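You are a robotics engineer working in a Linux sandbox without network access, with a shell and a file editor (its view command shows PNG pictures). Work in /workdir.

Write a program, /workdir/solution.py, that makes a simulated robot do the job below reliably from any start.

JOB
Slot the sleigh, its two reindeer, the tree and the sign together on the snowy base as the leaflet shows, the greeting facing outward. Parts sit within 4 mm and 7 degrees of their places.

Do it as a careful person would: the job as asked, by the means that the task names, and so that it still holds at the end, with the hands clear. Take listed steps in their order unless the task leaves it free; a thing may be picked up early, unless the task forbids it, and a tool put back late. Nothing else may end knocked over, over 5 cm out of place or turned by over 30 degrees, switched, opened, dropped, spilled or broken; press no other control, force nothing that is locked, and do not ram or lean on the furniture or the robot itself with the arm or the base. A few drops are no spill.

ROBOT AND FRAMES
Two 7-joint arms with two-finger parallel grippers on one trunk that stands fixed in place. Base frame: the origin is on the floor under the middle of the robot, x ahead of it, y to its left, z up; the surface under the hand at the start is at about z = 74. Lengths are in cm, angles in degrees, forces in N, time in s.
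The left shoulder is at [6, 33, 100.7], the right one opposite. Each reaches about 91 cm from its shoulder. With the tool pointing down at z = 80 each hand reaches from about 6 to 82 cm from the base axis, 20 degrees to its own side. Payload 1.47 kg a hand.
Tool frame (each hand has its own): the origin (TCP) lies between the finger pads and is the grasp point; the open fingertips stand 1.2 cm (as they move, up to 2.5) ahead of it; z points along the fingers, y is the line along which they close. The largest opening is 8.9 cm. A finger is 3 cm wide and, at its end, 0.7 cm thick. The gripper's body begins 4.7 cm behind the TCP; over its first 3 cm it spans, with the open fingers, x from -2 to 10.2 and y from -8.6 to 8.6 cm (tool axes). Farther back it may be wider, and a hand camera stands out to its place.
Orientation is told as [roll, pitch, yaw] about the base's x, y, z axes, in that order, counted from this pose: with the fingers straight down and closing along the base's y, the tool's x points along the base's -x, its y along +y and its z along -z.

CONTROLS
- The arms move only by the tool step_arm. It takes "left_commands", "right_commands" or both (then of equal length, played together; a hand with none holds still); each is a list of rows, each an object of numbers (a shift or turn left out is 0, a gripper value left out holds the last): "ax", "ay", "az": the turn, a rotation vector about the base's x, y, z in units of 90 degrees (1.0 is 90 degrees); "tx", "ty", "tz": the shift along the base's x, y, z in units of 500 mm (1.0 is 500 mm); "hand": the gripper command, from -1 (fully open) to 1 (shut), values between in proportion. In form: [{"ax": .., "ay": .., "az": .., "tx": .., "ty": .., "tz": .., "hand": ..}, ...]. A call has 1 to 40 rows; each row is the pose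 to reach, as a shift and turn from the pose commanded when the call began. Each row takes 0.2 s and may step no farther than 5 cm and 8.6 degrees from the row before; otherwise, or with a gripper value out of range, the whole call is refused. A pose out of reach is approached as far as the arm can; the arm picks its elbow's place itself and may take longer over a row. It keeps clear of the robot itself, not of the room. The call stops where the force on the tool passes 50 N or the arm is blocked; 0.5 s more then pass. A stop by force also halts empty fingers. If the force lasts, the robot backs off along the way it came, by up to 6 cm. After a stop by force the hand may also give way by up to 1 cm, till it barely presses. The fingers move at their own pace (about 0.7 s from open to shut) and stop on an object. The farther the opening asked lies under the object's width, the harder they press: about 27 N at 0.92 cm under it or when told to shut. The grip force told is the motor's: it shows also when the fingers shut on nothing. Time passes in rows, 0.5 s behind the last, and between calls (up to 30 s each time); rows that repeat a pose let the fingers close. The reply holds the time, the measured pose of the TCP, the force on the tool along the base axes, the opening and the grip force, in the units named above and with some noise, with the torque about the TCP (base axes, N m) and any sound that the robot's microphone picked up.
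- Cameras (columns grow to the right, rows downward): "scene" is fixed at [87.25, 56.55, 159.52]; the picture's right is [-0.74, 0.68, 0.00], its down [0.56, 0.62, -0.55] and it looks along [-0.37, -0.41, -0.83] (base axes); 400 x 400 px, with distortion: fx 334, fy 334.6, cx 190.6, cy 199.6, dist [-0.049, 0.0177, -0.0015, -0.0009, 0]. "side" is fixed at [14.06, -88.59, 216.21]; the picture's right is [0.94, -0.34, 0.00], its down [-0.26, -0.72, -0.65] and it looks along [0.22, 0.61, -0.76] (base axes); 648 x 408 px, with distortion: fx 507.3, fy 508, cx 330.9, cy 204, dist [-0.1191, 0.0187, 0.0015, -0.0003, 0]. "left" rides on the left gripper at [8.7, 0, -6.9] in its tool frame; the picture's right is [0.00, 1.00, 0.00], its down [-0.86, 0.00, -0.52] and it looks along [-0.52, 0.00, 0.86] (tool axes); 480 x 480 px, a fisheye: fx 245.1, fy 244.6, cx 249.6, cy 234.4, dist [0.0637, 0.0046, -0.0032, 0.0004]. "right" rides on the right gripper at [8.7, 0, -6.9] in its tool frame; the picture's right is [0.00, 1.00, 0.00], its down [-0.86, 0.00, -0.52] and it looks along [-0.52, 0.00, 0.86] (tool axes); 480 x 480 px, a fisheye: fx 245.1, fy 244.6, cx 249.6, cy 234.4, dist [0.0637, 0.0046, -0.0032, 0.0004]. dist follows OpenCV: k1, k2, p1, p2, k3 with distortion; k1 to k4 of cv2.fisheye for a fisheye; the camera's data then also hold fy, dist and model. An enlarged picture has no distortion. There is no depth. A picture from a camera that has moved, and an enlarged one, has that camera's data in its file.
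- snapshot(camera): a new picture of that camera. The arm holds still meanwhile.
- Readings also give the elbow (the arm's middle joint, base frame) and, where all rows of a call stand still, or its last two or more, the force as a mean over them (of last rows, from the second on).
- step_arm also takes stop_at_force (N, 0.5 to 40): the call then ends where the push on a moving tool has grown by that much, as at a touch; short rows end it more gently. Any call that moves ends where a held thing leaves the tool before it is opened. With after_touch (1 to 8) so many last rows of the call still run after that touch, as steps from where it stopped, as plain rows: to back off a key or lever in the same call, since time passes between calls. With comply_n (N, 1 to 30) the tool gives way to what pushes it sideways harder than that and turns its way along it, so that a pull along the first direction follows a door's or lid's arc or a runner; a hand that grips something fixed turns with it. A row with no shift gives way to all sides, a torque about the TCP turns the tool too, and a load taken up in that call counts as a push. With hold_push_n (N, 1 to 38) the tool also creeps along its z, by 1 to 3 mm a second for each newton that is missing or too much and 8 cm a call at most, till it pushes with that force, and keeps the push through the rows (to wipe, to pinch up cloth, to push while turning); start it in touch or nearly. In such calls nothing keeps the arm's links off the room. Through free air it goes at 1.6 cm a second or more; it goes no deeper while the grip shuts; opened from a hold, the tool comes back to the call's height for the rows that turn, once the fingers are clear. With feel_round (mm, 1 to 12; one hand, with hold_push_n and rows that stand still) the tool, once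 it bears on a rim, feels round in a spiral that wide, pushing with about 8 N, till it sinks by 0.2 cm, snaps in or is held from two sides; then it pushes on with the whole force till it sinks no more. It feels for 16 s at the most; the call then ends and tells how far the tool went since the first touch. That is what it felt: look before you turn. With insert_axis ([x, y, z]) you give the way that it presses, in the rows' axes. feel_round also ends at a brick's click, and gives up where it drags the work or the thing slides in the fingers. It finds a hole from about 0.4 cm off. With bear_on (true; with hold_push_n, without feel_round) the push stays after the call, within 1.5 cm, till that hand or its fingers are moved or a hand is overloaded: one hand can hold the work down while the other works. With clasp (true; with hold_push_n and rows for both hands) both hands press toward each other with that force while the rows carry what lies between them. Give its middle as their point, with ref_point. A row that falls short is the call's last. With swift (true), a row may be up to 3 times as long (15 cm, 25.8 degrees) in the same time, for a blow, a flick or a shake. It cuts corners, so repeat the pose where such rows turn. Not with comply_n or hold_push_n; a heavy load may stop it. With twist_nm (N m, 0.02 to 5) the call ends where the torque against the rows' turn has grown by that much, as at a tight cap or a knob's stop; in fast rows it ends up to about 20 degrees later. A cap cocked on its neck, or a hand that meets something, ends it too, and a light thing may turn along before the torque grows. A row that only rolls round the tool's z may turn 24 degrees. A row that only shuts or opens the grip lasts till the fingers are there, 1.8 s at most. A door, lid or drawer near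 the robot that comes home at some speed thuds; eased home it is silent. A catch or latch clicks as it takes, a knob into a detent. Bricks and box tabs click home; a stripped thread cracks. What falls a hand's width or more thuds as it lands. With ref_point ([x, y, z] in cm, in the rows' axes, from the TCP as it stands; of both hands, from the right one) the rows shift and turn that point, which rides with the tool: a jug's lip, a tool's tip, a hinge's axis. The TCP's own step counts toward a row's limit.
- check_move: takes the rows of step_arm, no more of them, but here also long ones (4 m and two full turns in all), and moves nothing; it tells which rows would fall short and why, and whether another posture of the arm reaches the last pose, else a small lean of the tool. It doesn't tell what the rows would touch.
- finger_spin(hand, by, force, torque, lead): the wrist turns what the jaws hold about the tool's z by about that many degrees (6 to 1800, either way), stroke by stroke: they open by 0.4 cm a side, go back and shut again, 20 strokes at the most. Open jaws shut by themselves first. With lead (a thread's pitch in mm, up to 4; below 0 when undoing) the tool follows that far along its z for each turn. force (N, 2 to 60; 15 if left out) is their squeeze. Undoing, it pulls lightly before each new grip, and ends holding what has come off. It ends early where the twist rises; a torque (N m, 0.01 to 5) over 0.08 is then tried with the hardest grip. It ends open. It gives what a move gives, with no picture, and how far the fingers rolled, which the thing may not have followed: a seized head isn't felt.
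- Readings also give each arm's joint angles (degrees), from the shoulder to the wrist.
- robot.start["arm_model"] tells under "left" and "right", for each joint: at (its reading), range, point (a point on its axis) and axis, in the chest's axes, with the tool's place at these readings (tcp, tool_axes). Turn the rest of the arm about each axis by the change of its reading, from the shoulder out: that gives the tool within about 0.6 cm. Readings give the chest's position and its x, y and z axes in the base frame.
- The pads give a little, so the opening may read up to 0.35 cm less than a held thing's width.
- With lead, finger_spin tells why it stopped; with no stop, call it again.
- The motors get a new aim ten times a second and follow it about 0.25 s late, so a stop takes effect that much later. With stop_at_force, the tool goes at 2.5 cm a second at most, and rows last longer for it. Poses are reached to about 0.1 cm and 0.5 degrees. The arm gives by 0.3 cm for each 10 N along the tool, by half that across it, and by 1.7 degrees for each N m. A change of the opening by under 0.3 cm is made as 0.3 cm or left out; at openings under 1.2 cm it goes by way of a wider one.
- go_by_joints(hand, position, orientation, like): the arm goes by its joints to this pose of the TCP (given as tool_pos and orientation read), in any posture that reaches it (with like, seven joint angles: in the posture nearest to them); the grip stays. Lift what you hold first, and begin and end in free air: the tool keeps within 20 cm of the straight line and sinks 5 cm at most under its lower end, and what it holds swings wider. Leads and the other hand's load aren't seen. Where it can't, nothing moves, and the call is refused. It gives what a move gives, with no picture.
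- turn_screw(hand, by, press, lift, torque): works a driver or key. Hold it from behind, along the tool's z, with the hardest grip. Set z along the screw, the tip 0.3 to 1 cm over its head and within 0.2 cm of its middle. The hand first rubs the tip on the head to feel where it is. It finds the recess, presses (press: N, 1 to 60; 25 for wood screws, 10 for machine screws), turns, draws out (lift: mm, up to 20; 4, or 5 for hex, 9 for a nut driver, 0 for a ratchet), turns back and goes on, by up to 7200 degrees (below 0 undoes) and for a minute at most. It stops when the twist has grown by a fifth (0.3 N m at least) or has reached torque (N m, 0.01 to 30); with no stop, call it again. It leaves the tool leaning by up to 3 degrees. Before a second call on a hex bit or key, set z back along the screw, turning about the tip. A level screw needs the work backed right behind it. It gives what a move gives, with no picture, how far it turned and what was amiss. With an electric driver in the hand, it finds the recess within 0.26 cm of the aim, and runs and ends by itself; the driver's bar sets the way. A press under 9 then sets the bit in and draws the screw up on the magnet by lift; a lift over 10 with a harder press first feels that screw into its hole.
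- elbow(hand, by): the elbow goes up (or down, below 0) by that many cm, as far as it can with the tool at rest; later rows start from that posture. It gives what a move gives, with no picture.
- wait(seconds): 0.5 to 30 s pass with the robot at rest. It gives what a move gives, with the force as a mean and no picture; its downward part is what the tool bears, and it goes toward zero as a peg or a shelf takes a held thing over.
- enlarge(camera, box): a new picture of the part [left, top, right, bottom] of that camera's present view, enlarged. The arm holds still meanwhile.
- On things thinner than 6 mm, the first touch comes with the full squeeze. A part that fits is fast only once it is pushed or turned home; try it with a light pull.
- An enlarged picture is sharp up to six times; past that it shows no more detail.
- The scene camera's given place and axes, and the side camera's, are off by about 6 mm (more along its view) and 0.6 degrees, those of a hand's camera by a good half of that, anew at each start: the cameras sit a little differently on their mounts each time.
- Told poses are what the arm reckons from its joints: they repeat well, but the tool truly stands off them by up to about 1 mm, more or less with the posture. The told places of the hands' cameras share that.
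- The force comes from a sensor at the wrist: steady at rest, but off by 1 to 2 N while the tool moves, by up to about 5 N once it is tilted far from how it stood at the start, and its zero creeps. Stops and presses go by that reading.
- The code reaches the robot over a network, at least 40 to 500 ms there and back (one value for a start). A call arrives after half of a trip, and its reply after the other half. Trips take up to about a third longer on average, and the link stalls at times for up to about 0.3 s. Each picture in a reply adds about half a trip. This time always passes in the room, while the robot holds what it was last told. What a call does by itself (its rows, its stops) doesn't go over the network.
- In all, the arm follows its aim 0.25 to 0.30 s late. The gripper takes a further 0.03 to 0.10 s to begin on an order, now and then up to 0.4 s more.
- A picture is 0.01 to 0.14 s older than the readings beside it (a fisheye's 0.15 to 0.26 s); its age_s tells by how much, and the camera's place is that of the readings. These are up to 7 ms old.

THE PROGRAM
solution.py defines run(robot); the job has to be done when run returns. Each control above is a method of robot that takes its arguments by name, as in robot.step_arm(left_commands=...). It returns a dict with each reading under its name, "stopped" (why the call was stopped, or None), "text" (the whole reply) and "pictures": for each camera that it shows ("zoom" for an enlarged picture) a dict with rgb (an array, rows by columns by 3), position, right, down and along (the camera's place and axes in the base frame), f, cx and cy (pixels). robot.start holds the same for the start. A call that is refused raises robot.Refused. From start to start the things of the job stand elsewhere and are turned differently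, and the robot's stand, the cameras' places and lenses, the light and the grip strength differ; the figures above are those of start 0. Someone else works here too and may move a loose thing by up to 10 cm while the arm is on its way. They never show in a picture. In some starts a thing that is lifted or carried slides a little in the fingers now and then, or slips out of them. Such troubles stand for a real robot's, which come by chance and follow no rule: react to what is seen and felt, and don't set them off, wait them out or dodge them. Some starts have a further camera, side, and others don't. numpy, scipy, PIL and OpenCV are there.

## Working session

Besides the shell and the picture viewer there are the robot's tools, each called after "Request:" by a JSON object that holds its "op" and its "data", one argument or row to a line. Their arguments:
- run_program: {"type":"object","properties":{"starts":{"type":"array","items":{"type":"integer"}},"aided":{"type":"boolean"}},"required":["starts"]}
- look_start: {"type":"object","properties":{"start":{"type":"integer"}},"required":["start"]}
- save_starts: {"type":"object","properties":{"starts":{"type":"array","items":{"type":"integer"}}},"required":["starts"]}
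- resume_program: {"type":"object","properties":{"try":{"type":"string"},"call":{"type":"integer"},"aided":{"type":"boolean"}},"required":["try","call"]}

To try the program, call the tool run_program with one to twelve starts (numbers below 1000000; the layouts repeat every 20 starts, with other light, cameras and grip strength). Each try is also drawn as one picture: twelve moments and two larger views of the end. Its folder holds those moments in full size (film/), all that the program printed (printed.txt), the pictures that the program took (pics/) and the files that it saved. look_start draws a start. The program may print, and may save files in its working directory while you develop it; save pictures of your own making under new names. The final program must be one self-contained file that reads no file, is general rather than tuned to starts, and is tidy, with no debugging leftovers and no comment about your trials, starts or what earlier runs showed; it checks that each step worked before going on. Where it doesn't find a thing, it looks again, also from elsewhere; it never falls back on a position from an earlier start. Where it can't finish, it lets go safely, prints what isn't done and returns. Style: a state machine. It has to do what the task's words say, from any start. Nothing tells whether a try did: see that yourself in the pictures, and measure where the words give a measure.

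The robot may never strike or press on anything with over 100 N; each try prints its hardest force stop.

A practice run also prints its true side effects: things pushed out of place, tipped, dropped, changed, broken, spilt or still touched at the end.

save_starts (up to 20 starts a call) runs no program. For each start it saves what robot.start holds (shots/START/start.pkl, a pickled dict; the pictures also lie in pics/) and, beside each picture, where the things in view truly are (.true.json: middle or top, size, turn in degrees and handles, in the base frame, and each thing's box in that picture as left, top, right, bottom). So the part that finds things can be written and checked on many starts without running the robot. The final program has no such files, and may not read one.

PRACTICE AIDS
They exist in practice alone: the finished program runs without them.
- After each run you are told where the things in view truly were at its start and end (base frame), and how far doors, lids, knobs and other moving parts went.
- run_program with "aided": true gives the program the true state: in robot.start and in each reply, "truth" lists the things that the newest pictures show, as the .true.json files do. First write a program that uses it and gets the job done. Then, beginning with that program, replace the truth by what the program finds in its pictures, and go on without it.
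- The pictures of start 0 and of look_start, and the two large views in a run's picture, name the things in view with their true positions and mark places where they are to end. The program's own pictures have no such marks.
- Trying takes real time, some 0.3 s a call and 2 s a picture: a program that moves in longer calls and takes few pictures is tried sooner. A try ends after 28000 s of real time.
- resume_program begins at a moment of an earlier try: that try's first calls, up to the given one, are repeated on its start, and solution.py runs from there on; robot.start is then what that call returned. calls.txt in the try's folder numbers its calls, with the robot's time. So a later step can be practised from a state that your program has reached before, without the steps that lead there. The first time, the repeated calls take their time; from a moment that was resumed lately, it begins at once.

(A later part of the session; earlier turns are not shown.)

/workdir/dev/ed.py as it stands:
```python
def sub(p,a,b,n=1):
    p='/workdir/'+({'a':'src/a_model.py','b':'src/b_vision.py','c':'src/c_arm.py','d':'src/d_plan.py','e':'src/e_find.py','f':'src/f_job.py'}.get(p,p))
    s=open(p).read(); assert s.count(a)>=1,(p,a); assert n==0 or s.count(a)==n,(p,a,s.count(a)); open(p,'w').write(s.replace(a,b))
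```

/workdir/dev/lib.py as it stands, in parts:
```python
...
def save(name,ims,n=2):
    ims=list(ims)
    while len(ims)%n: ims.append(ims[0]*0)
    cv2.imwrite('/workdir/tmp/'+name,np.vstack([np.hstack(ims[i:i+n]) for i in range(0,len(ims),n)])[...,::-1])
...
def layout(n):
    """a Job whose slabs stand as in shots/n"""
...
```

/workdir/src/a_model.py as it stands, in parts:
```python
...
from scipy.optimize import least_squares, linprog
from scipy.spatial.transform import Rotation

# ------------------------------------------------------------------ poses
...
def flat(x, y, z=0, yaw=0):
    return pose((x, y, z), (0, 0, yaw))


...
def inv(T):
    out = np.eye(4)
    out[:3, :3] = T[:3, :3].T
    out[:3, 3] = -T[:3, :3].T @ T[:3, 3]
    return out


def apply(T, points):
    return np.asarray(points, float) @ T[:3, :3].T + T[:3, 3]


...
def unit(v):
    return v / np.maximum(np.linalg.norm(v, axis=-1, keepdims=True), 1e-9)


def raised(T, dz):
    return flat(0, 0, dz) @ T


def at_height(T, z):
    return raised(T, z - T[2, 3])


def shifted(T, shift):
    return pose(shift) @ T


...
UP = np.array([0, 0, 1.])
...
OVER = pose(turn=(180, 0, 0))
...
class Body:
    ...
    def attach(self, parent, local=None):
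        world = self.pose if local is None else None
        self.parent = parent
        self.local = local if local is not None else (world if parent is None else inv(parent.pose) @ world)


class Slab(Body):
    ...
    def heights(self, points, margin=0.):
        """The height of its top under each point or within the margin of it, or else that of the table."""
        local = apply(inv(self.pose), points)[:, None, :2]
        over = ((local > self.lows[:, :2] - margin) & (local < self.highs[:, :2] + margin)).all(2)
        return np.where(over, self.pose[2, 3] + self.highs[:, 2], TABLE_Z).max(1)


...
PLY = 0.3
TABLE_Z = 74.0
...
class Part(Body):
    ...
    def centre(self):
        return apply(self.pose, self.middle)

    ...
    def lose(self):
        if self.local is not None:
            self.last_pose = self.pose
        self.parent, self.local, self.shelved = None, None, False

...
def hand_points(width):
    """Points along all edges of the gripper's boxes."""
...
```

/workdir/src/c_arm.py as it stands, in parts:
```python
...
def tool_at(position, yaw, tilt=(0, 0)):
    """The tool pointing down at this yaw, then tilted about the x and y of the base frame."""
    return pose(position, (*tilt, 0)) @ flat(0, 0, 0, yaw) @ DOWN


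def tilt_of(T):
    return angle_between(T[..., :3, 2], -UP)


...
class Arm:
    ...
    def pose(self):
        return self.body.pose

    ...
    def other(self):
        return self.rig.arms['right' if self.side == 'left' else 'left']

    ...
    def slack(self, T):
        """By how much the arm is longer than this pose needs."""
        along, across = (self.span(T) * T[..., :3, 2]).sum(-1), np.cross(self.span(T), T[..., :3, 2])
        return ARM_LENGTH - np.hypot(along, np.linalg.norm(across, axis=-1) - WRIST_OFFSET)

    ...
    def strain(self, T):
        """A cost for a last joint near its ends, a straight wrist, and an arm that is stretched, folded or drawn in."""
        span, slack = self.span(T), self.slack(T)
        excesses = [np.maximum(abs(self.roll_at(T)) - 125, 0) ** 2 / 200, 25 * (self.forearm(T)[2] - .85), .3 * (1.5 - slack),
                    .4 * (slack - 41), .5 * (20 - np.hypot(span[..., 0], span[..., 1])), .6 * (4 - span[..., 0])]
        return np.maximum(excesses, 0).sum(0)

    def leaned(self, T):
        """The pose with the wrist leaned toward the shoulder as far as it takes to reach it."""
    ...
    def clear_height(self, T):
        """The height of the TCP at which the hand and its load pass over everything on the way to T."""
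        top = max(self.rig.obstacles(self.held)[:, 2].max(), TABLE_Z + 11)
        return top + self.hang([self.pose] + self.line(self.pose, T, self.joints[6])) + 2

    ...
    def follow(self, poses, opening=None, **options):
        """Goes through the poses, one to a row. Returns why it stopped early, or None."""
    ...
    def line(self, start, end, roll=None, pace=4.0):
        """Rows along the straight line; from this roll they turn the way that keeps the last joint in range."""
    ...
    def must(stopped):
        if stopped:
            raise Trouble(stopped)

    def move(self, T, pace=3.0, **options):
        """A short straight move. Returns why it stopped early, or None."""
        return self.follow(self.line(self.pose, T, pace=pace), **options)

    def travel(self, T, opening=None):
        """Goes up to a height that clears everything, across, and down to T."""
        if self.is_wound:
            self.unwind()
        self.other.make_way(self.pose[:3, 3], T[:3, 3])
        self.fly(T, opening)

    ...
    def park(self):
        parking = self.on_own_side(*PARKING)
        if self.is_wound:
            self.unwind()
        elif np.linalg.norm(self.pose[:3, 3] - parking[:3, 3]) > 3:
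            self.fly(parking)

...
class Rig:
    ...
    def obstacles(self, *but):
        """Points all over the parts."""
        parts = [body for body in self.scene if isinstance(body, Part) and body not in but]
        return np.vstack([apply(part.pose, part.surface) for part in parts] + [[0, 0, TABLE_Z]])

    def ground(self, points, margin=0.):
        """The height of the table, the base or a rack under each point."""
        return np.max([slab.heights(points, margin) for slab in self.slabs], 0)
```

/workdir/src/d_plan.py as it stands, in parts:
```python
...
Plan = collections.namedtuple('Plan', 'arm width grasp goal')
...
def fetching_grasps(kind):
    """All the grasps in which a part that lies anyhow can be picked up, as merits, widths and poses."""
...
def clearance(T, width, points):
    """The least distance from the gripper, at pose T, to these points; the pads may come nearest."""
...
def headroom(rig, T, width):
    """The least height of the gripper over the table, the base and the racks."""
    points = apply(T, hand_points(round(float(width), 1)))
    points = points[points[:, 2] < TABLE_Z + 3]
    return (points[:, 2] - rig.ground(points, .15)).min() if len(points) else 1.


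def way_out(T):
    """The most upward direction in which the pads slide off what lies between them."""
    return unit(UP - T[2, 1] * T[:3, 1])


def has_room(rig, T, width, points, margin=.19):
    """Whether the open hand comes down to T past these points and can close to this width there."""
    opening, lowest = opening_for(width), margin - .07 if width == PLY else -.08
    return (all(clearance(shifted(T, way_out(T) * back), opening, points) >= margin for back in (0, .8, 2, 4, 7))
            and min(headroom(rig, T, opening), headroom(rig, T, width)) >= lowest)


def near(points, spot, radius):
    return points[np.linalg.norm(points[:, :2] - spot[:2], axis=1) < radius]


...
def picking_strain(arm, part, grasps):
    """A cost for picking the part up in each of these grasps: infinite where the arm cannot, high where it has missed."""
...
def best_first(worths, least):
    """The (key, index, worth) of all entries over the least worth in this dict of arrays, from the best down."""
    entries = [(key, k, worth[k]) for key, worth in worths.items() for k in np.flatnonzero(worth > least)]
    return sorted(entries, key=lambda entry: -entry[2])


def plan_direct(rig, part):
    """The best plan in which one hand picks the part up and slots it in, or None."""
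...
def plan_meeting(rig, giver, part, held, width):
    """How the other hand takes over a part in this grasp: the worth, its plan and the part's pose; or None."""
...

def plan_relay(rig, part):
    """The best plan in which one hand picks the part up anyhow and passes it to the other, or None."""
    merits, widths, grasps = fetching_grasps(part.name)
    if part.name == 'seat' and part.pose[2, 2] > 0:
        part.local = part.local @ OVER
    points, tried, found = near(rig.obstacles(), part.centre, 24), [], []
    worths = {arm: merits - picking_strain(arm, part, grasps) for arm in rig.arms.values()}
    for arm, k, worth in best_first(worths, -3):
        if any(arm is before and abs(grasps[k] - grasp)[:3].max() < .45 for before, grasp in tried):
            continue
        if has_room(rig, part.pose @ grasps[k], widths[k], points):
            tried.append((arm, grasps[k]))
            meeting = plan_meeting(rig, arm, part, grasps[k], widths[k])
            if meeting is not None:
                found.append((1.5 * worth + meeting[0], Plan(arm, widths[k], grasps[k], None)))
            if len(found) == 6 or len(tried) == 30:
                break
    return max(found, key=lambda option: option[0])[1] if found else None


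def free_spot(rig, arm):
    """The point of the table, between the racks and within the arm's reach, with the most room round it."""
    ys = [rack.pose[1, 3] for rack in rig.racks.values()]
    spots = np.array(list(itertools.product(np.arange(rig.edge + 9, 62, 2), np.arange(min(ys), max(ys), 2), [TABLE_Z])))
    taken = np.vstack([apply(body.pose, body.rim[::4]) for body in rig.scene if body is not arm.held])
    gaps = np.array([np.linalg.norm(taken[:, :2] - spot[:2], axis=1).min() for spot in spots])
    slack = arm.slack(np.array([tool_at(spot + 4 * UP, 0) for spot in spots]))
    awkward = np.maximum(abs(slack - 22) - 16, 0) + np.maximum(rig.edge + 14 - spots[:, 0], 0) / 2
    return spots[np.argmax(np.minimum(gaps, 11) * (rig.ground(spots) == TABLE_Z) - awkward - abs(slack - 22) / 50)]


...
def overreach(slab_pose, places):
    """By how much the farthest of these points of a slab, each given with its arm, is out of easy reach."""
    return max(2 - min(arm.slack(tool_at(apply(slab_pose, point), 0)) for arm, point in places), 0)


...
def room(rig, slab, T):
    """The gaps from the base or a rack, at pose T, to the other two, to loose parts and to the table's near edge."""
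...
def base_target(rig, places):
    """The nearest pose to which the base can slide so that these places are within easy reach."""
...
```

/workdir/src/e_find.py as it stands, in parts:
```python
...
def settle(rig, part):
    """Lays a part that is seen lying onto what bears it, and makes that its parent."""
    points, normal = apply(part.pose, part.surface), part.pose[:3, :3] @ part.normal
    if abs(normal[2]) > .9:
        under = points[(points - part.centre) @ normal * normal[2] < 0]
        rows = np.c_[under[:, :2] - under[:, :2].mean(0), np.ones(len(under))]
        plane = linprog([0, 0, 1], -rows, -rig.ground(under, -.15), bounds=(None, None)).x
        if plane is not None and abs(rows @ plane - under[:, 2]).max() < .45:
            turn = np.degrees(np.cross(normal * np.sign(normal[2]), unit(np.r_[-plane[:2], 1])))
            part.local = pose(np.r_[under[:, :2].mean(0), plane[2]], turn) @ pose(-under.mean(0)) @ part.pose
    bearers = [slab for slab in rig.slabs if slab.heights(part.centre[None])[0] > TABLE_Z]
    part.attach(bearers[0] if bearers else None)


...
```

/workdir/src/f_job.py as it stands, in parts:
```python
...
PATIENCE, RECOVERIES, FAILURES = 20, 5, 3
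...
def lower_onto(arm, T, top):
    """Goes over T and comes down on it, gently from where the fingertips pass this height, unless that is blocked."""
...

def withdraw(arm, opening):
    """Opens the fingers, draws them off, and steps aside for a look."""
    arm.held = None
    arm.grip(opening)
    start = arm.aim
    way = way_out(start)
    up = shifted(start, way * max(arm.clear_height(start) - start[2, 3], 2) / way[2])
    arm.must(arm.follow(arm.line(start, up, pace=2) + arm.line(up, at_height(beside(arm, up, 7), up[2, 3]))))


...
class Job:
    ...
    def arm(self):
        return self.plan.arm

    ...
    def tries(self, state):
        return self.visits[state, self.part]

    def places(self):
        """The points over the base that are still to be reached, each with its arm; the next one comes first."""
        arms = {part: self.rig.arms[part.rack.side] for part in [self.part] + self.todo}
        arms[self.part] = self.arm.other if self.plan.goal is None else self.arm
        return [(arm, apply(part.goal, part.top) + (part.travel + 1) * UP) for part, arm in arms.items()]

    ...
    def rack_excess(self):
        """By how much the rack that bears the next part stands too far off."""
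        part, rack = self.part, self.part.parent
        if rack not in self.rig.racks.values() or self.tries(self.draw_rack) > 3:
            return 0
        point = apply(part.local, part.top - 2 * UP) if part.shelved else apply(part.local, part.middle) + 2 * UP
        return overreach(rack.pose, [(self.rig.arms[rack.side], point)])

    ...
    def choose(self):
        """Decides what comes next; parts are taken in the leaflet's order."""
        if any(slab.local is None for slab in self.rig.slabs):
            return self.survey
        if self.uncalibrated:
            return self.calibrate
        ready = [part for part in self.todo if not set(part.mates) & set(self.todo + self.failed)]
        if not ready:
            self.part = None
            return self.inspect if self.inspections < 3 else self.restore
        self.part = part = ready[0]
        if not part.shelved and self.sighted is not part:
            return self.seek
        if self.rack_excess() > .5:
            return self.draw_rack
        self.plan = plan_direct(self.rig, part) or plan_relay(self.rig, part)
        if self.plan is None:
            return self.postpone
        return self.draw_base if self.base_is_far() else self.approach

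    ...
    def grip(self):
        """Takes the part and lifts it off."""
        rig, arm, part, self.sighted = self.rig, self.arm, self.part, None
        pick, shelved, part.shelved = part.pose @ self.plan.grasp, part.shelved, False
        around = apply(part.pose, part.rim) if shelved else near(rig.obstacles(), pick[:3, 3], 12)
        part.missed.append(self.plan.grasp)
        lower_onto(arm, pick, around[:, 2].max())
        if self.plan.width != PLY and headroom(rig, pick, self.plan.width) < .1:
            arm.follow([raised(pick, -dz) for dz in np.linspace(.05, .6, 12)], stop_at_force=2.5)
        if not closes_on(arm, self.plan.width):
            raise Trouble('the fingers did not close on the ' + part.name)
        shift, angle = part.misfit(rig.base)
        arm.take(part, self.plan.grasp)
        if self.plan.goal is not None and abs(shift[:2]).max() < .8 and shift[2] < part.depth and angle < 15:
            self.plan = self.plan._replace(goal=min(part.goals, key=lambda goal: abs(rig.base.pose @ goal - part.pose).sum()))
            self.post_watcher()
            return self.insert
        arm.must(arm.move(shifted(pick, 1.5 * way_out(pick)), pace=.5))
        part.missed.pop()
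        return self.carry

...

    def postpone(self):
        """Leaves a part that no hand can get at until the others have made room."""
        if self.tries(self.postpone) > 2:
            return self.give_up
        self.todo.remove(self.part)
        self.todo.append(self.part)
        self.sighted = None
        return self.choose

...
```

```bash
cd /workdir/dev; export PYTHONDONTWRITEBYTECODE=1; python - <<'E'
from ed import sub
sub('f',"PATIENCE, RECOVERIES, FAILURES = 20, 5, 3","PATIENCE, RECOVERIES, FAILURES = 20, 7, 3")
E
cat > mc.py <<'E'
from lib import *
import sys
def case(seed):
    rng=np.random.default_rng(seed)
    while True:
        n=int(rng.integers(20)); k=int(rng.integers(19)); j,g=layout(n)
        if k>0:
            j.part=g.parts[1]; j.todo=g.parts[1:]; j.plan=Plan(g.arms['left'],PLY,None,j.part.goal)
            if overreach(g.base.pose,j.places())>1: g.base.local=base_target(g,j.places())
        for q in g.parts[:k]: q.attach(g.base,q.goal); q.shelved=False
        p=g.parts[k]; a,b=p.centre,apply(g.base.pose@p.goal,p.middle); p.lose()
        for t in range(30):
            c=a+(b-a)*rng.uniform(0,1.1)+np.r_[rng.normal(size=2)*5,0]
            T=flat(c[0],c[1],0,rng.uniform(0,360))@pose(turn=(180*rng.integers(2),0,0))@inv(p.plate.frame)@pose(-p.middle)
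            pts=apply(T,p.surface); under=pts[pts[:,2]<0]; cen=under[:,:2].mean(0)
            rows=np.c_[under[:,:2]-cen,np.ones(len(under))]; pl=linprog([0,0,1],-rows,-g.ground(under),bounds=(None,None)).x
            if pl is None or np.hypot(*pl[:2])>.7: continue
            turn=unit(np.cross(UP,np.r_[-pl[:2],1]))*np.degrees(np.arctan(np.hypot(*pl[:2])))
            p.local=pose(np.r_[cen,pl[2]],turn)@pose(-under.mean(0))@T
            o=near(g.obstacles(p),p.centre,12); pts=apply(p.pose,p.surface)[::3]
            if len(o) and np.linalg.norm(o[:,None]-pts,axis=2).min()<.3: continue
            if p.name=='seat' and p.local[2,2]<0: p.local=p.local@OVER
            b_=[s for s in g.slabs if s.heights(p.centre[None])[0]>TABLE_Z]; p.attach(b_[0] if b_ else None)
            j.part=p; j.todo=g.parts[k:]
            if j.rack_excess()>.5: p.parent.local=flat(-j.rack_excess()-.5,0)@p.parent.local
            return j,g,p,n,np.degrees(np.arctan(np.hypot(*pl[:2])))
if __name__=='__main__':
  for seed in (eval(sys.argv[1])):
    j,g,p,n,slope=case(seed); t=time.time(); pl=plan_direct(g,p) or plan_relay(g,p)
    sl=max(a.slack(tool_at(p.centre+2*UP,0)) for a in g.arms.values())
    print(seed,'L%d'%n,p.name,p.centre.round(1),'slope %d'%slope,p.parent and p.parent.name,'slack %.0f'%sl,'->',pl and '%s w%.1f tilt %d %s'%(pl.arm.side,pl.width,tilt_of(p.pose@pl.grasp),'direct' if pl.goal is not None else ''),'%.0fs'%(time.time()-t),flush=True)
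E
(OMP_NUM_THREADS=1 python mc.py "range(0,90)" > ../tmp/mc0.txt &) ; OMP_NUM_THREADS=1 timeout 560 python mc.py "range(90,180)" > ../tmp/mc1.txt; cat ../tmp/mc[01].txt | wc -l; cat ../tmp/mc[01].txt | grep -- "-> None"; cat ../tmp/mc[01].txt | awk '{print $NF}' | sort -n | tail -3
```

```text
180
0 L17 body [ 71.1 -15.1  75.3] slope 24 None slack 5 -> None 0s
7 L18 body [35.9 -1.6 75.7] slope 0 base slack 29 -> None 2s
9 L8 tall tree [56.7 19.3 74.6] slope 11 None slack 20 -> None 1s
31 L10 star [56.3 33.6 74.8] slope 22 None slack 22 -> None 1s
32 L17 bearer [50.4  8.5 74.2] slope 0 None slack 22 -> None 11s
37 L3 antlers [ 57.  -14.9  74.8] slope 19 None slack 18 -> None 2s
50 L15 antlers [ 72.7 -13.8  75.2] slope 23 None slack 3 -> None 0s
66 L18 star [54.6 21.7 75.8] slope 0 base slack 22 -> None 1s
77 L1 antlers [ 83.3 -23.1  74.2] slope 0 None slack -6 -> None 0s
89 L17 leg [70.  -5.4 75.1] slope 23 None slack 3 -> None 0s
90 L13 leg [43.1 15.9 75.8] slope 0 base slack 31 -> None 7s
109 L11 leg [ 68.1 -27.4  75.9] slope 15 right rack slack 10 -> None 1s
118 L7 star [ 31.8 -16.4  74.2] slope 0 None slack 42 -> None 4s
129 L11 leg [ 61.7 -15.5  75. ] slope 27 None slack 14 -> None 4s
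131 L9 body [61.7 -4.6 74.2] slope 0 None slack 10 -> None 3s
132 L17 bearer [37.3  0.4 75.8] slope 0 base slack 27 -> None 4s
137 L9 tall tree [50.4 28.5 74.9] slope 19 None slack 28 -> None 0s
153 L13 star [65.5 28.4 74.9] slope 23 None slack 13 -> None 1s
174 L7 star [29.6 -4.  75.8] slope 0 base slack 35 -> None 1s
9s
11s
12s
```

```bash
cd /workdir/dev; export PYTHONDONTWRITEBYTECODE=1; cat > e4.py <<'E'
from ed import sub
sub('a',"from scipy.spatial.transform import Rotation\n","from scipy.spatial import cKDTree\nfrom scipy.spatial.transform import Rotation\n")
sub('d','''def plan_relay(rig, part):
    """The best plan in which one hand picks the part up anyhow and passes it to the other, or None."""
    merits, widths, grasps = fetching_grasps(part.name)
    if part.name == 'seat' and part.pose[2, 2] > 0:
        part.local = part.local @ OVER
    points, tried, found = near(rig.obstacles(), part.centre, 24), [], []
    worths = {arm: merits - picking_strain(arm, part, grasps) for arm in rig.arms.values()}
    for arm, k, worth in best_first(worths, -3):
        if any(arm is before and abs(grasps[k] - grasp)[:3].max() < .45 for before, grasp in tried):
            continue
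        if has_room(rig, part.pose @ grasps[k], widths[k], points):
            tried.append((arm, grasps[k]))
            meeting = plan_meeting(rig, arm, part, grasps[k], widths[k])
            if meeting is not None:
                found.append((1.5 * worth + meeting[0], Plan(arm, widths[k], grasps[k], None)))
            if len(found) == 6 or len(tried) == 30:
                break
    return max(found, key=lambda option: option[0])[1] if found else None
''','''def ways_to_fetch(rig, part, least=-3, most=None):
    """The worths and plans, all unlike and from the best down, by which a hand can pick the part up anyhow."""
    merits, widths, grasps = fetching_grasps(part.name)
    points, found = near(rig.obstacles(), part.centre, 24), []
    worths = {arm: merits - picking_strain(arm, part, grasps) for arm in rig.arms.values()}
    for arm, k, worth in best_first(worths, least)[:most]:
        if any(arm is plan.arm and abs(grasps[k] - plan.grasp)[:3].max() < .45 for plan in found):
            continue
        if has_room(rig, part.pose @ grasps[k], widths[k], points):
            found.append(Plan(arm, widths[k], grasps[k], None))
            yield worth, found[-1]


def plan_relay(rig, part):
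    """The best plan to pick the part up anyhow, if possible so that the other hand can take it over; or None."""
    if part.name == 'seat' and part.pose[2, 2] > 0:
        part.local = part.local @ OVER
    options = []
    for worth, plan in itertools.islice(ways_to_fetch(rig, part), 24):
        if sum(total > 1.5 * worth for total, _ in options) > 1:
            break
        meeting = plan_meeting(rig, plan.arm, part, plan.grasp, plan.width)
        options.append((1.5 * worth + (-5 if meeting is None else meeting[0]), plan))
    return max(options, key=lambda option: option[0])[1] if options else None
''')
sub('d','''def free_spot(rig, arm):
    """The point of the table, between the racks and within the arm's reach, with the most room round it."""
    ys = [rack.pose[1, 3] for rack in rig.racks.values()]
    spots = np.array(list(itertools.product(np.arange(rig.edge + 9, 62, 2), np.arange(min(ys), max(ys), 2), [TABLE_Z])))
    taken = np.vstack([apply(body.pose, body.rim[::4]) for body in rig.scene if body is not arm.held])
    gaps = np.array([np.linalg.norm(taken[:, :2] - spot[:2], axis=1).min() for spot in spots])
    slack = arm.slack(np.array([tool_at(spot + 4 * UP, 0) for spot in spots]))
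    awkward = np.maximum(abs(slack - 22) - 16, 0) + np.maximum(rig.edge + 14 - spots[:, 0], 0) / 2
    return spots[np.argmax(np.minimum(gaps, 11) * (rig.ground(spots) == TABLE_Z) - awkward - abs(slack - 22) / 50)]
''','''def roominess(rig, arm, part, spots):
    """How much room the part has round each of these spots of the table, and how easily the arm reaches it there."""
    taken = np.vstack([apply(body.pose, body.rim[::2]) for body in rig.scene if body is not part])
    gaps = cKDTree(taken[:, :2]).query(spots[:, :2])[0]
    slack = arm.slack(np.array([tool_at((x, y, TABLE_Z + 4), 0) for x, y, _ in spots]))
    awkward = np.maximum(abs(slack - 22) - 16, 0) + np.maximum(rig.edge + 14 - spots[:, 0], 0) / 2
    return np.minimum(gaps, 11) * (rig.ground(spots) == TABLE_Z) - awkward - abs(slack - 22) / 50


def free_spot(rig, arm):
    """The point of the table, between the racks, where the arm best lays down what it holds."""
    ys = [rack.pose[1, 3] for rack in rig.racks.values()]
    spots = np.array(list(itertools.product(np.arange(rig.edge + 9, 62, 2), np.arange(min(ys), max(ys), 2), [TABLE_Z])))
    return spots[roominess(rig, arm, arm.held, spots).argmax()]


# ------------------------------------------------------------------ pushing a part into the open


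def resting(rig, part, T):
    """The pose in which a part that lies about flat at T rests on what is under it."""
    points, normal = apply(T, part.surface), T[:3, :3] @ part.normal
    under = points[(points - apply(T, part.middle)) @ normal * normal[2] < 0]
    rows = np.c_[under[:, :2] - under[:, :2].mean(0), np.ones(len(under))]
    plane = linprog([0, 0, 1], -rows, -rig.ground(under, -.15), bounds=(None, None)).x
    if abs(normal[2]) < .8 or plane is None:
        return T
    turn = np.degrees(np.cross(normal * np.sign(normal[2]), unit(np.r_[-plane[:2], 1])))
    return pose(np.r_[under[:, :2].mean(0), plane[2]], turn) @ pose(-under.mean(0)) @ T


def pushing_pose(rig, arm, part, way, yaw):
    """The pose at which the shut fingers stand just behind the part, to push it this way; or None."""
    points = apply(part.pose, part.surface)
    lane = points[abs((points - part.centre) @ np.cross(UP, way)) < 1]
    rear = lane[lane @ way < (lane @ way).min() + .5]
    T = arm.leaned(tool_at(rear.mean(0) - 2.5 * way + 4 * UP, yaw))
    tips = apply(T, hand_points(0))
    T = shifted(T, np.r_[rear.mean(0)[:2], rear[:, 2].min() - .2] - tips[tips[:, 2] < tips[:, 2].min() + .3].mean(0))
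    for back in np.arange(1, 4, .3):
        start = shifted(T, -back * way)
        start = raised(start, max(.05 - headroom(rig, start, 0), 0))
        if clearance(start, 0, points) > .4:
            return start if clearance(shifted(start, 1.5 * way), 0, points) < -.15 and arm.strain(start) < 3 else None
    return None


def free_run(rig, part, T, way):
    """How far the shut fingers, from T, can push the part this way before either meets something."""
    others, points = near(rig.obstacles(part), part.centre, 40), apply(part.pose, part.surface[::2])
    tree = cKDTree(np.vstack([others, [0, 0, 0]]))
    if any(clearance(shifted(T, way_out(T) * back), 0, others) < .3 for back in (0, 2, 4, 7)):
        return 0
    gap, sunk = min(tree.query(points)[0].min() - .05, .3), max((rig.ground(points) - points[:, 2]).max(), 0)
    for run in np.arange(.5, 14, .5):
        hand, moved = shifted(T, run * way), points + max(run - .5, 0) * way
        if (clearance(hand, 0, others) < .3 or not 0 < headroom(rig, hand, 0) < headroom(rig, T, 0) + .3
                or tree.query(moved)[0].min() < gap or (rig.ground(moved) - moved[:, 2]).max() > sunk + .15):
            break
    return run - .5


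def plan_push(rig, part):
    """The arm, its starting pose and its shift, by which the part is best pushed to where it can be taken; or None."""
    parent, local, start, options = part.parent, part.local, part.pose, []
    ys = [rack.pose[1, 3] for rack in rig.racks.values()]
    for heading in range(0, 360, 15):
        way, pushes = flat(0, 0, 0, heading)[:3, 0], []
        for arm, spin in itertools.product(rig.arms.values(), (0, 90, 180, 270)):
            T = pushing_pose(rig, arm, part, way, heading + spin)
            if T is not None and tilt_of(T) < 40:
                run = free_run(rig, part, T, way)
                pushes.append((run - arm.strain(T) - tilt_of(T) / 10 + spin % 180 / 90, run, arm, T))
        _, run, arm, T = max(pushes, key=lambda push: push[0], default=(0, 0, None, None))
        for length in {min(run, length) for length in (3, 6, 9, 13) if run > 1.5}:
            part.attach(None, resting(rig, part, shifted(start, (length - .5) * way)))
            x, y, _ = part.centre
            if x > rig.edge + 7 and (min(ys) < y < max(ys) or abs(y) < abs(apply(start, part.middle)[1])):
                worths = [worth + 1.5 for worth, _ in itertools.islice(ways_to_fetch(rig, part, -1.5, 120), 3)]
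                room_there = max(roominess(rig, hand, part, part.centre[None])[0] for hand in rig.arms.values())
                options.append((sum(worths) + room_there / 3 - length / 10 - tilt_of(T) / 40, arm, T, length * way))
            part.attach(parent, local)
    return max(options, key=lambda option: option[0])[1:] if options else None
''')
sub('e','''    points, normal = apply(part.pose, part.surface), part.pose[:3, :3] @ part.normal
    if abs(normal[2]) > .9:
        under = points[(points - part.centre) @ normal * normal[2] < 0]
        rows = np.c_[under[:, :2] - under[:, :2].mean(0), np.ones(len(under))]
        plane = linprog([0, 0, 1], -rows, -rig.ground(under, -.15), bounds=(None, None)).x
        if plane is not None and abs(rows @ plane - under[:, 2]).max() < .45:
            turn = np.degrees(np.cross(normal * np.sign(normal[2]), unit(np.r_[-plane[:2], 1])))
            part.local = pose(np.r_[under[:, :2].mean(0), plane[2]], turn) @ pose(-under.mean(0)) @ part.pose
''','''    T = resting(rig, part, part.pose)
    if abs(apply(T, part.rim) - apply(part.pose, part.rim)).max() < .45:
        part.local = T
''')
sub('f','''        if self.plan is None:
            return self.postpone
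''','''        if self.plan is None:
            return self.nudge
''')
sub('f','''    def postpone(self):''','''    def nudge(self):
        """Pushes a part that no hand can take, with shut fingers, to where there is more room."""
        rig, part, self.sighted = self.rig, self.part, None
        push = plan_push(rig, part) if not part.shelved and self.tries(self.nudge) % 4 else None
        if push is None:
            return self.postpone
        arm, T, shift = push
        arm.other.park()
        arm.travel(at_height(T, arm.clear_height(T)), 0)
        lower_onto(arm, T, near(rig.obstacles(), T[:3, 3], 12)[:, 2].max())
        if headroom(rig, T, 0) < .1:
            touch_down(arm, T)
            T = at_height(T, arm.pose[2, 3] + .07)
        arm.follow(arm.line(T, shifted(T, shift), pace=.5), stop_at_force=7)
        part.attach(None, shifted(part.pose, (arm.pose - T)[:3, 3]))
        arm.must(arm.move(shifted(arm.pose, UP - .4 * unit(shift))))
        return self.choose

    def postpone(self):''')
sub('f','''        self.todo.append(self.part)
        self.sighted = None
''','''        self.todo.append(self.part)
''')
sub('f','''            arm.follow([raised(pick, -dz) for dz in np.linspace(.05, .6, 12)], stop_at_force=2.5)
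''','''            touch_down(arm, pick)
''')
sub('f','''def withdraw(''','''def touch_down(arm, T):
    """Goes on down from T until the fingertips touch."""
    arm.follow([raised(T, -depth) for depth in np.linspace(.05, .6, 12)], stop_at_force=2.5)


def withdraw(''')
E
python e4.py; cat > mc2.py <<'E'
from mc import *
for seed in eval(sys.argv[1]):
    j,g,p,n,slope=case(seed); print(seed,p.name,p.centre.round(1),'slope %d'%slope,p.parent and p.parent.name,end=': ')
    for it in range(4):
        t=time.time(); pl=plan_direct(g,p) or plan_relay(g,p)
        if pl: print('PLAN w%.1f'%pl.width,'(%.0fs)'%(time.time()-t),'' if pl.goal is not None or plan_meeting(g,pl.arm,p,pl.grasp,pl.width) else 'via table',end=''); break
        t=time.time(); pu=plan_push(g,p)
        if not pu: print('NONE',end=''); break
        a,T,sh=pu; p.attach(None,resting(g,p,shifted(p.pose,sh-.5*unit(sh)))); print('push',a.side,sh[:2].round(1),'tilt %d'%tilt_of(T),'(%.0fs)'%(time.time()-t),end=' > ')
    print(flush=True)
E
(OMP_NUM_THREADS=1 python mc2.py "[0,7,9,31,32,37,50,66,77,89]" > ../tmp/mc0.txt 2>&1 &) ; OMP_NUM_THREADS=1 timeout 560 python mc2.py "[90,109,118,129,131,132,137,153,174]" > ../tmp/mc1.txt 2>&1; sleep 20; cat ../tmp/mc[01].txt
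```

```text
0 body [ 71.1 -15.1  75.3] slope 24 None: NONE
7 body [35.9 -1.6 75.7] slope 0 base: PLAN w3.2 (2s) via table
9 tall tree [56.7 19.3 74.6] slope 11 None: push left [-13.   0.] tilt 0 (5s) > PLAN w6.3 (1s) 
31 star [56.3 33.6 74.8] slope 22 None: push left [ 2.4 -0.6] tilt 0 (2s) > push left [-1.7  1. ] tilt 0 (2s) > push left [-2.3 -3.9] tilt 0 (2s) > PLAN w3.8 (1s) 
32 bearer [50.4  8.5 74.2] slope 0 None: PLAN w2.3 (11s) via table
37 antlers [ 57.  -14.9  74.8] slope 19 None: push left [ 2.5 -4.3] tilt 0 (11s) > PLAN w5.1 (2s) 
50 antlers [ 72.7 -13.8  75.2] slope 23 None: NONE
66 star [54.6 21.7 75.8] slope 0 base: NONE
77 antlers [ 83.3 -23.1  74.2] slope 0 None: push right [-7.8 -4.5] tilt 28 (3s) > PLAN w5.1 (0s) 
89 leg [70.  -5.4 75.1] slope 23 None: push left [ 2.5 -4.3] tilt 0 (8s) > PLAN w3.0 (0s) 
90 leg [43.1 15.9 75.8] slope 0 base: PLAN w3.1 (7s) via table
109 leg [ 68.1 -27.4  75.9] slope 15 right rack: PLAN w6.1 (1s) via table
118 star [ 31.8 -16.4  74.2] slope 0 None: PLAN w3.6 (5s) via table
129 leg [ 61.7 -15.5  75. ] slope 27 None: push right [-1.2  4.3] tilt 0 (9s) > PLAN w5.7 (2s) 
131 body [61.7 -4.6 74.2] slope 0 None: PLAN w3.2 (4s) via table
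132 bearer [37.3  0.4 75.8] slope 0 base: PLAN w1.9 (5s) via table
137 tall tree [50.4 28.5 74.9] slope 19 None: push left [-8.7  2.3] tilt 0 (10s) > PLAN w6.3 (1s) 
153 star [65.5 28.4 74.9] slope 23 None: NONE
174 star [29.6 -4.  75.8] slope 0 base: NONE
```

```bash
cd /workdir/dev; export PYTHONDONTWRITEBYTECODE=1; cat > mc3.py <<'E'
from mc import *
ims=[]
for seed in eval(sys.argv[1]):
    j,g,p,n,slope=case(seed); im=np.full((440,440,3),255,np.uint8); c=p.centre
    P=lambda q:np.rint((np.atleast_2d(q)[:,:2]-c[:2])[:,::-1]*-12+220).astype(int)
    for b in g.scene:
        for q in P(apply(b.pose,b.rim)): cv2.circle(im,tuple(q),1,(255,0,0) if b is p else (0,0,0) if isinstance(b,Part) else (150,150,150),-1)
    cv2.putText(im,'%d %s'%(seed,p.name),(5,15),0,.5,(0,0,0))
    for h in range(0,360,15):
        way=flat(0,0,0,h)[:3,0]; best=-1
        for a,sp in itertools.product(g.arms.values(),(0,90,180,270)):
            T=pushing_pose(g,a,p,way,h+sp)
            if T is not None: best=max(best,free_run(g,p,T,way))
        if best>=0: cv2.line(im,(220,220),tuple(P(c+way*(best+.3))[0]),(0,160,0),2)
    ims.append(im)
save('s.png',ims,3)
E
python mc3.py "[0,50,66,153,174,31]"
```

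```text
(no output)
```

View /workdir/tmp/s.png

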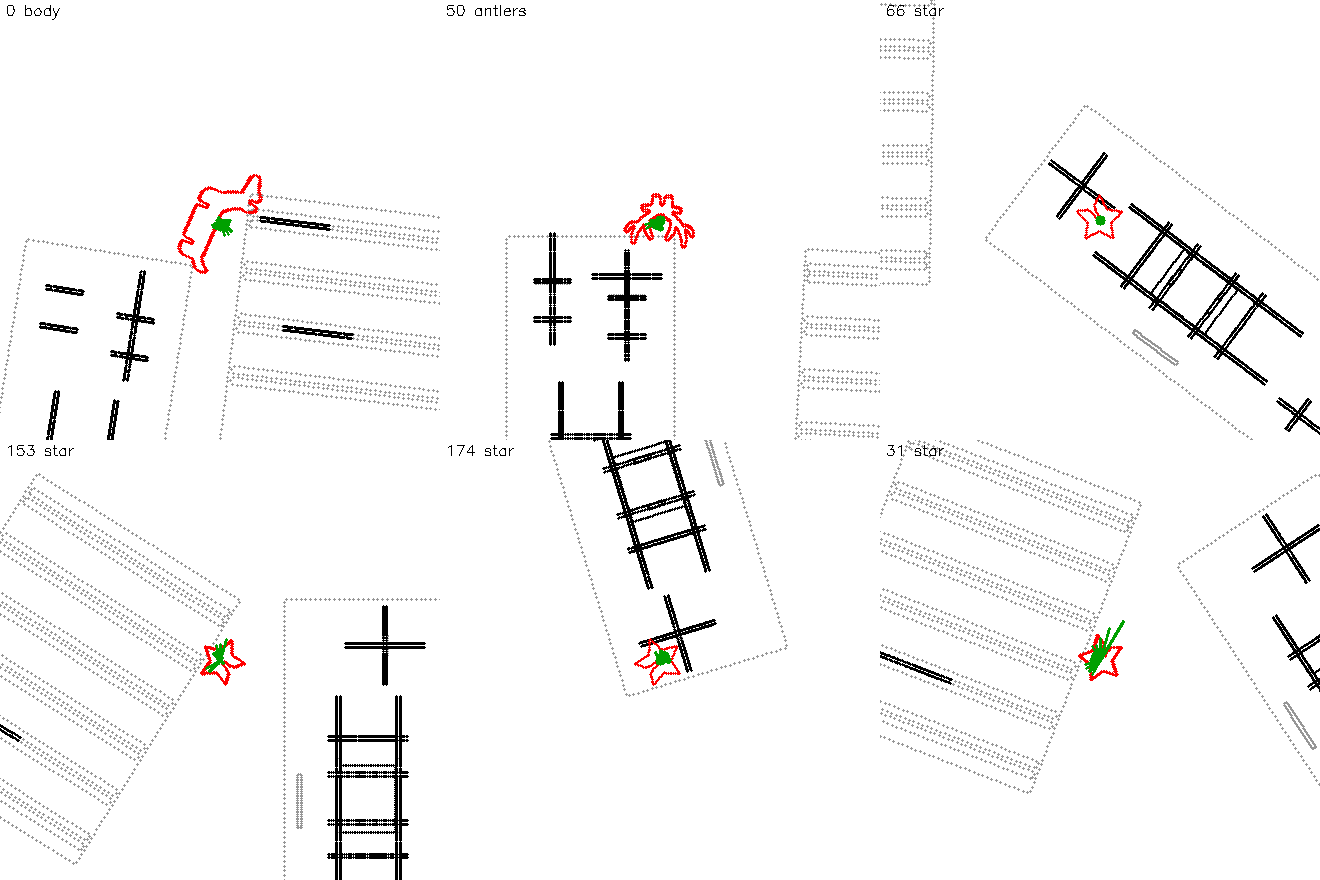

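```bash
cd /workdir; ls; wc -l src/*; cat build.sh; ls dev | head -100 | tr '\n' ' '
```

```text
build.sh
dev
old
pics
runs
shots
solution.py
src
start0
tmp
   401 src/a_model.py
   459 src/b_vision.py
   338 src/c_arm.py
   394 src/d_plan.py
   249 src/e_find.py
   571 src/f_job.py
  2412 total
#!/bin/bash
# ./build.sh: clean;  ./build.sh dev [extra.py ...]: with logging
cd /workdir
python - "$@" <<'Q'
import glob,sys
s='\n\n'.join(open(f).read().rstrip('\n')+'\n' for f in sorted(glob.glob('src/[a-z]_*.py')))
if len(sys.argv)>1:
    s+=open('dev/footer.py').read()
    for f in sys.argv[2:]: s+='\n'+open(f).read()
    s+='\n_wrap_all()\n'
open('solution.py','w').write(s); compile(s,'solution.py','exec')
Q
ba0.py ba1.py ba2.py ba3.py base0.py base1.py chk1.py e1.py e2.py e3.py e4.py ed.py footer.py h_cand.py h_drop.py h_exp.py ins.py ins.sh kin0.py l0.py l1.py l2.py l3.py l4.py l5.py lib.py look1.py mc.py mc2.py mc3.py o2.py o3.py outl.py p1.py p2.py p3.py q1.py q2.py q3.py raw.py reach1.py show.py stitch.py sum.py t1.py t2.py t3.py t4.py t5.py t6.py t7.py t8.py t9.py vis0.py wallo.py x1.py x2.py x3.py x4.py z1.py 
```

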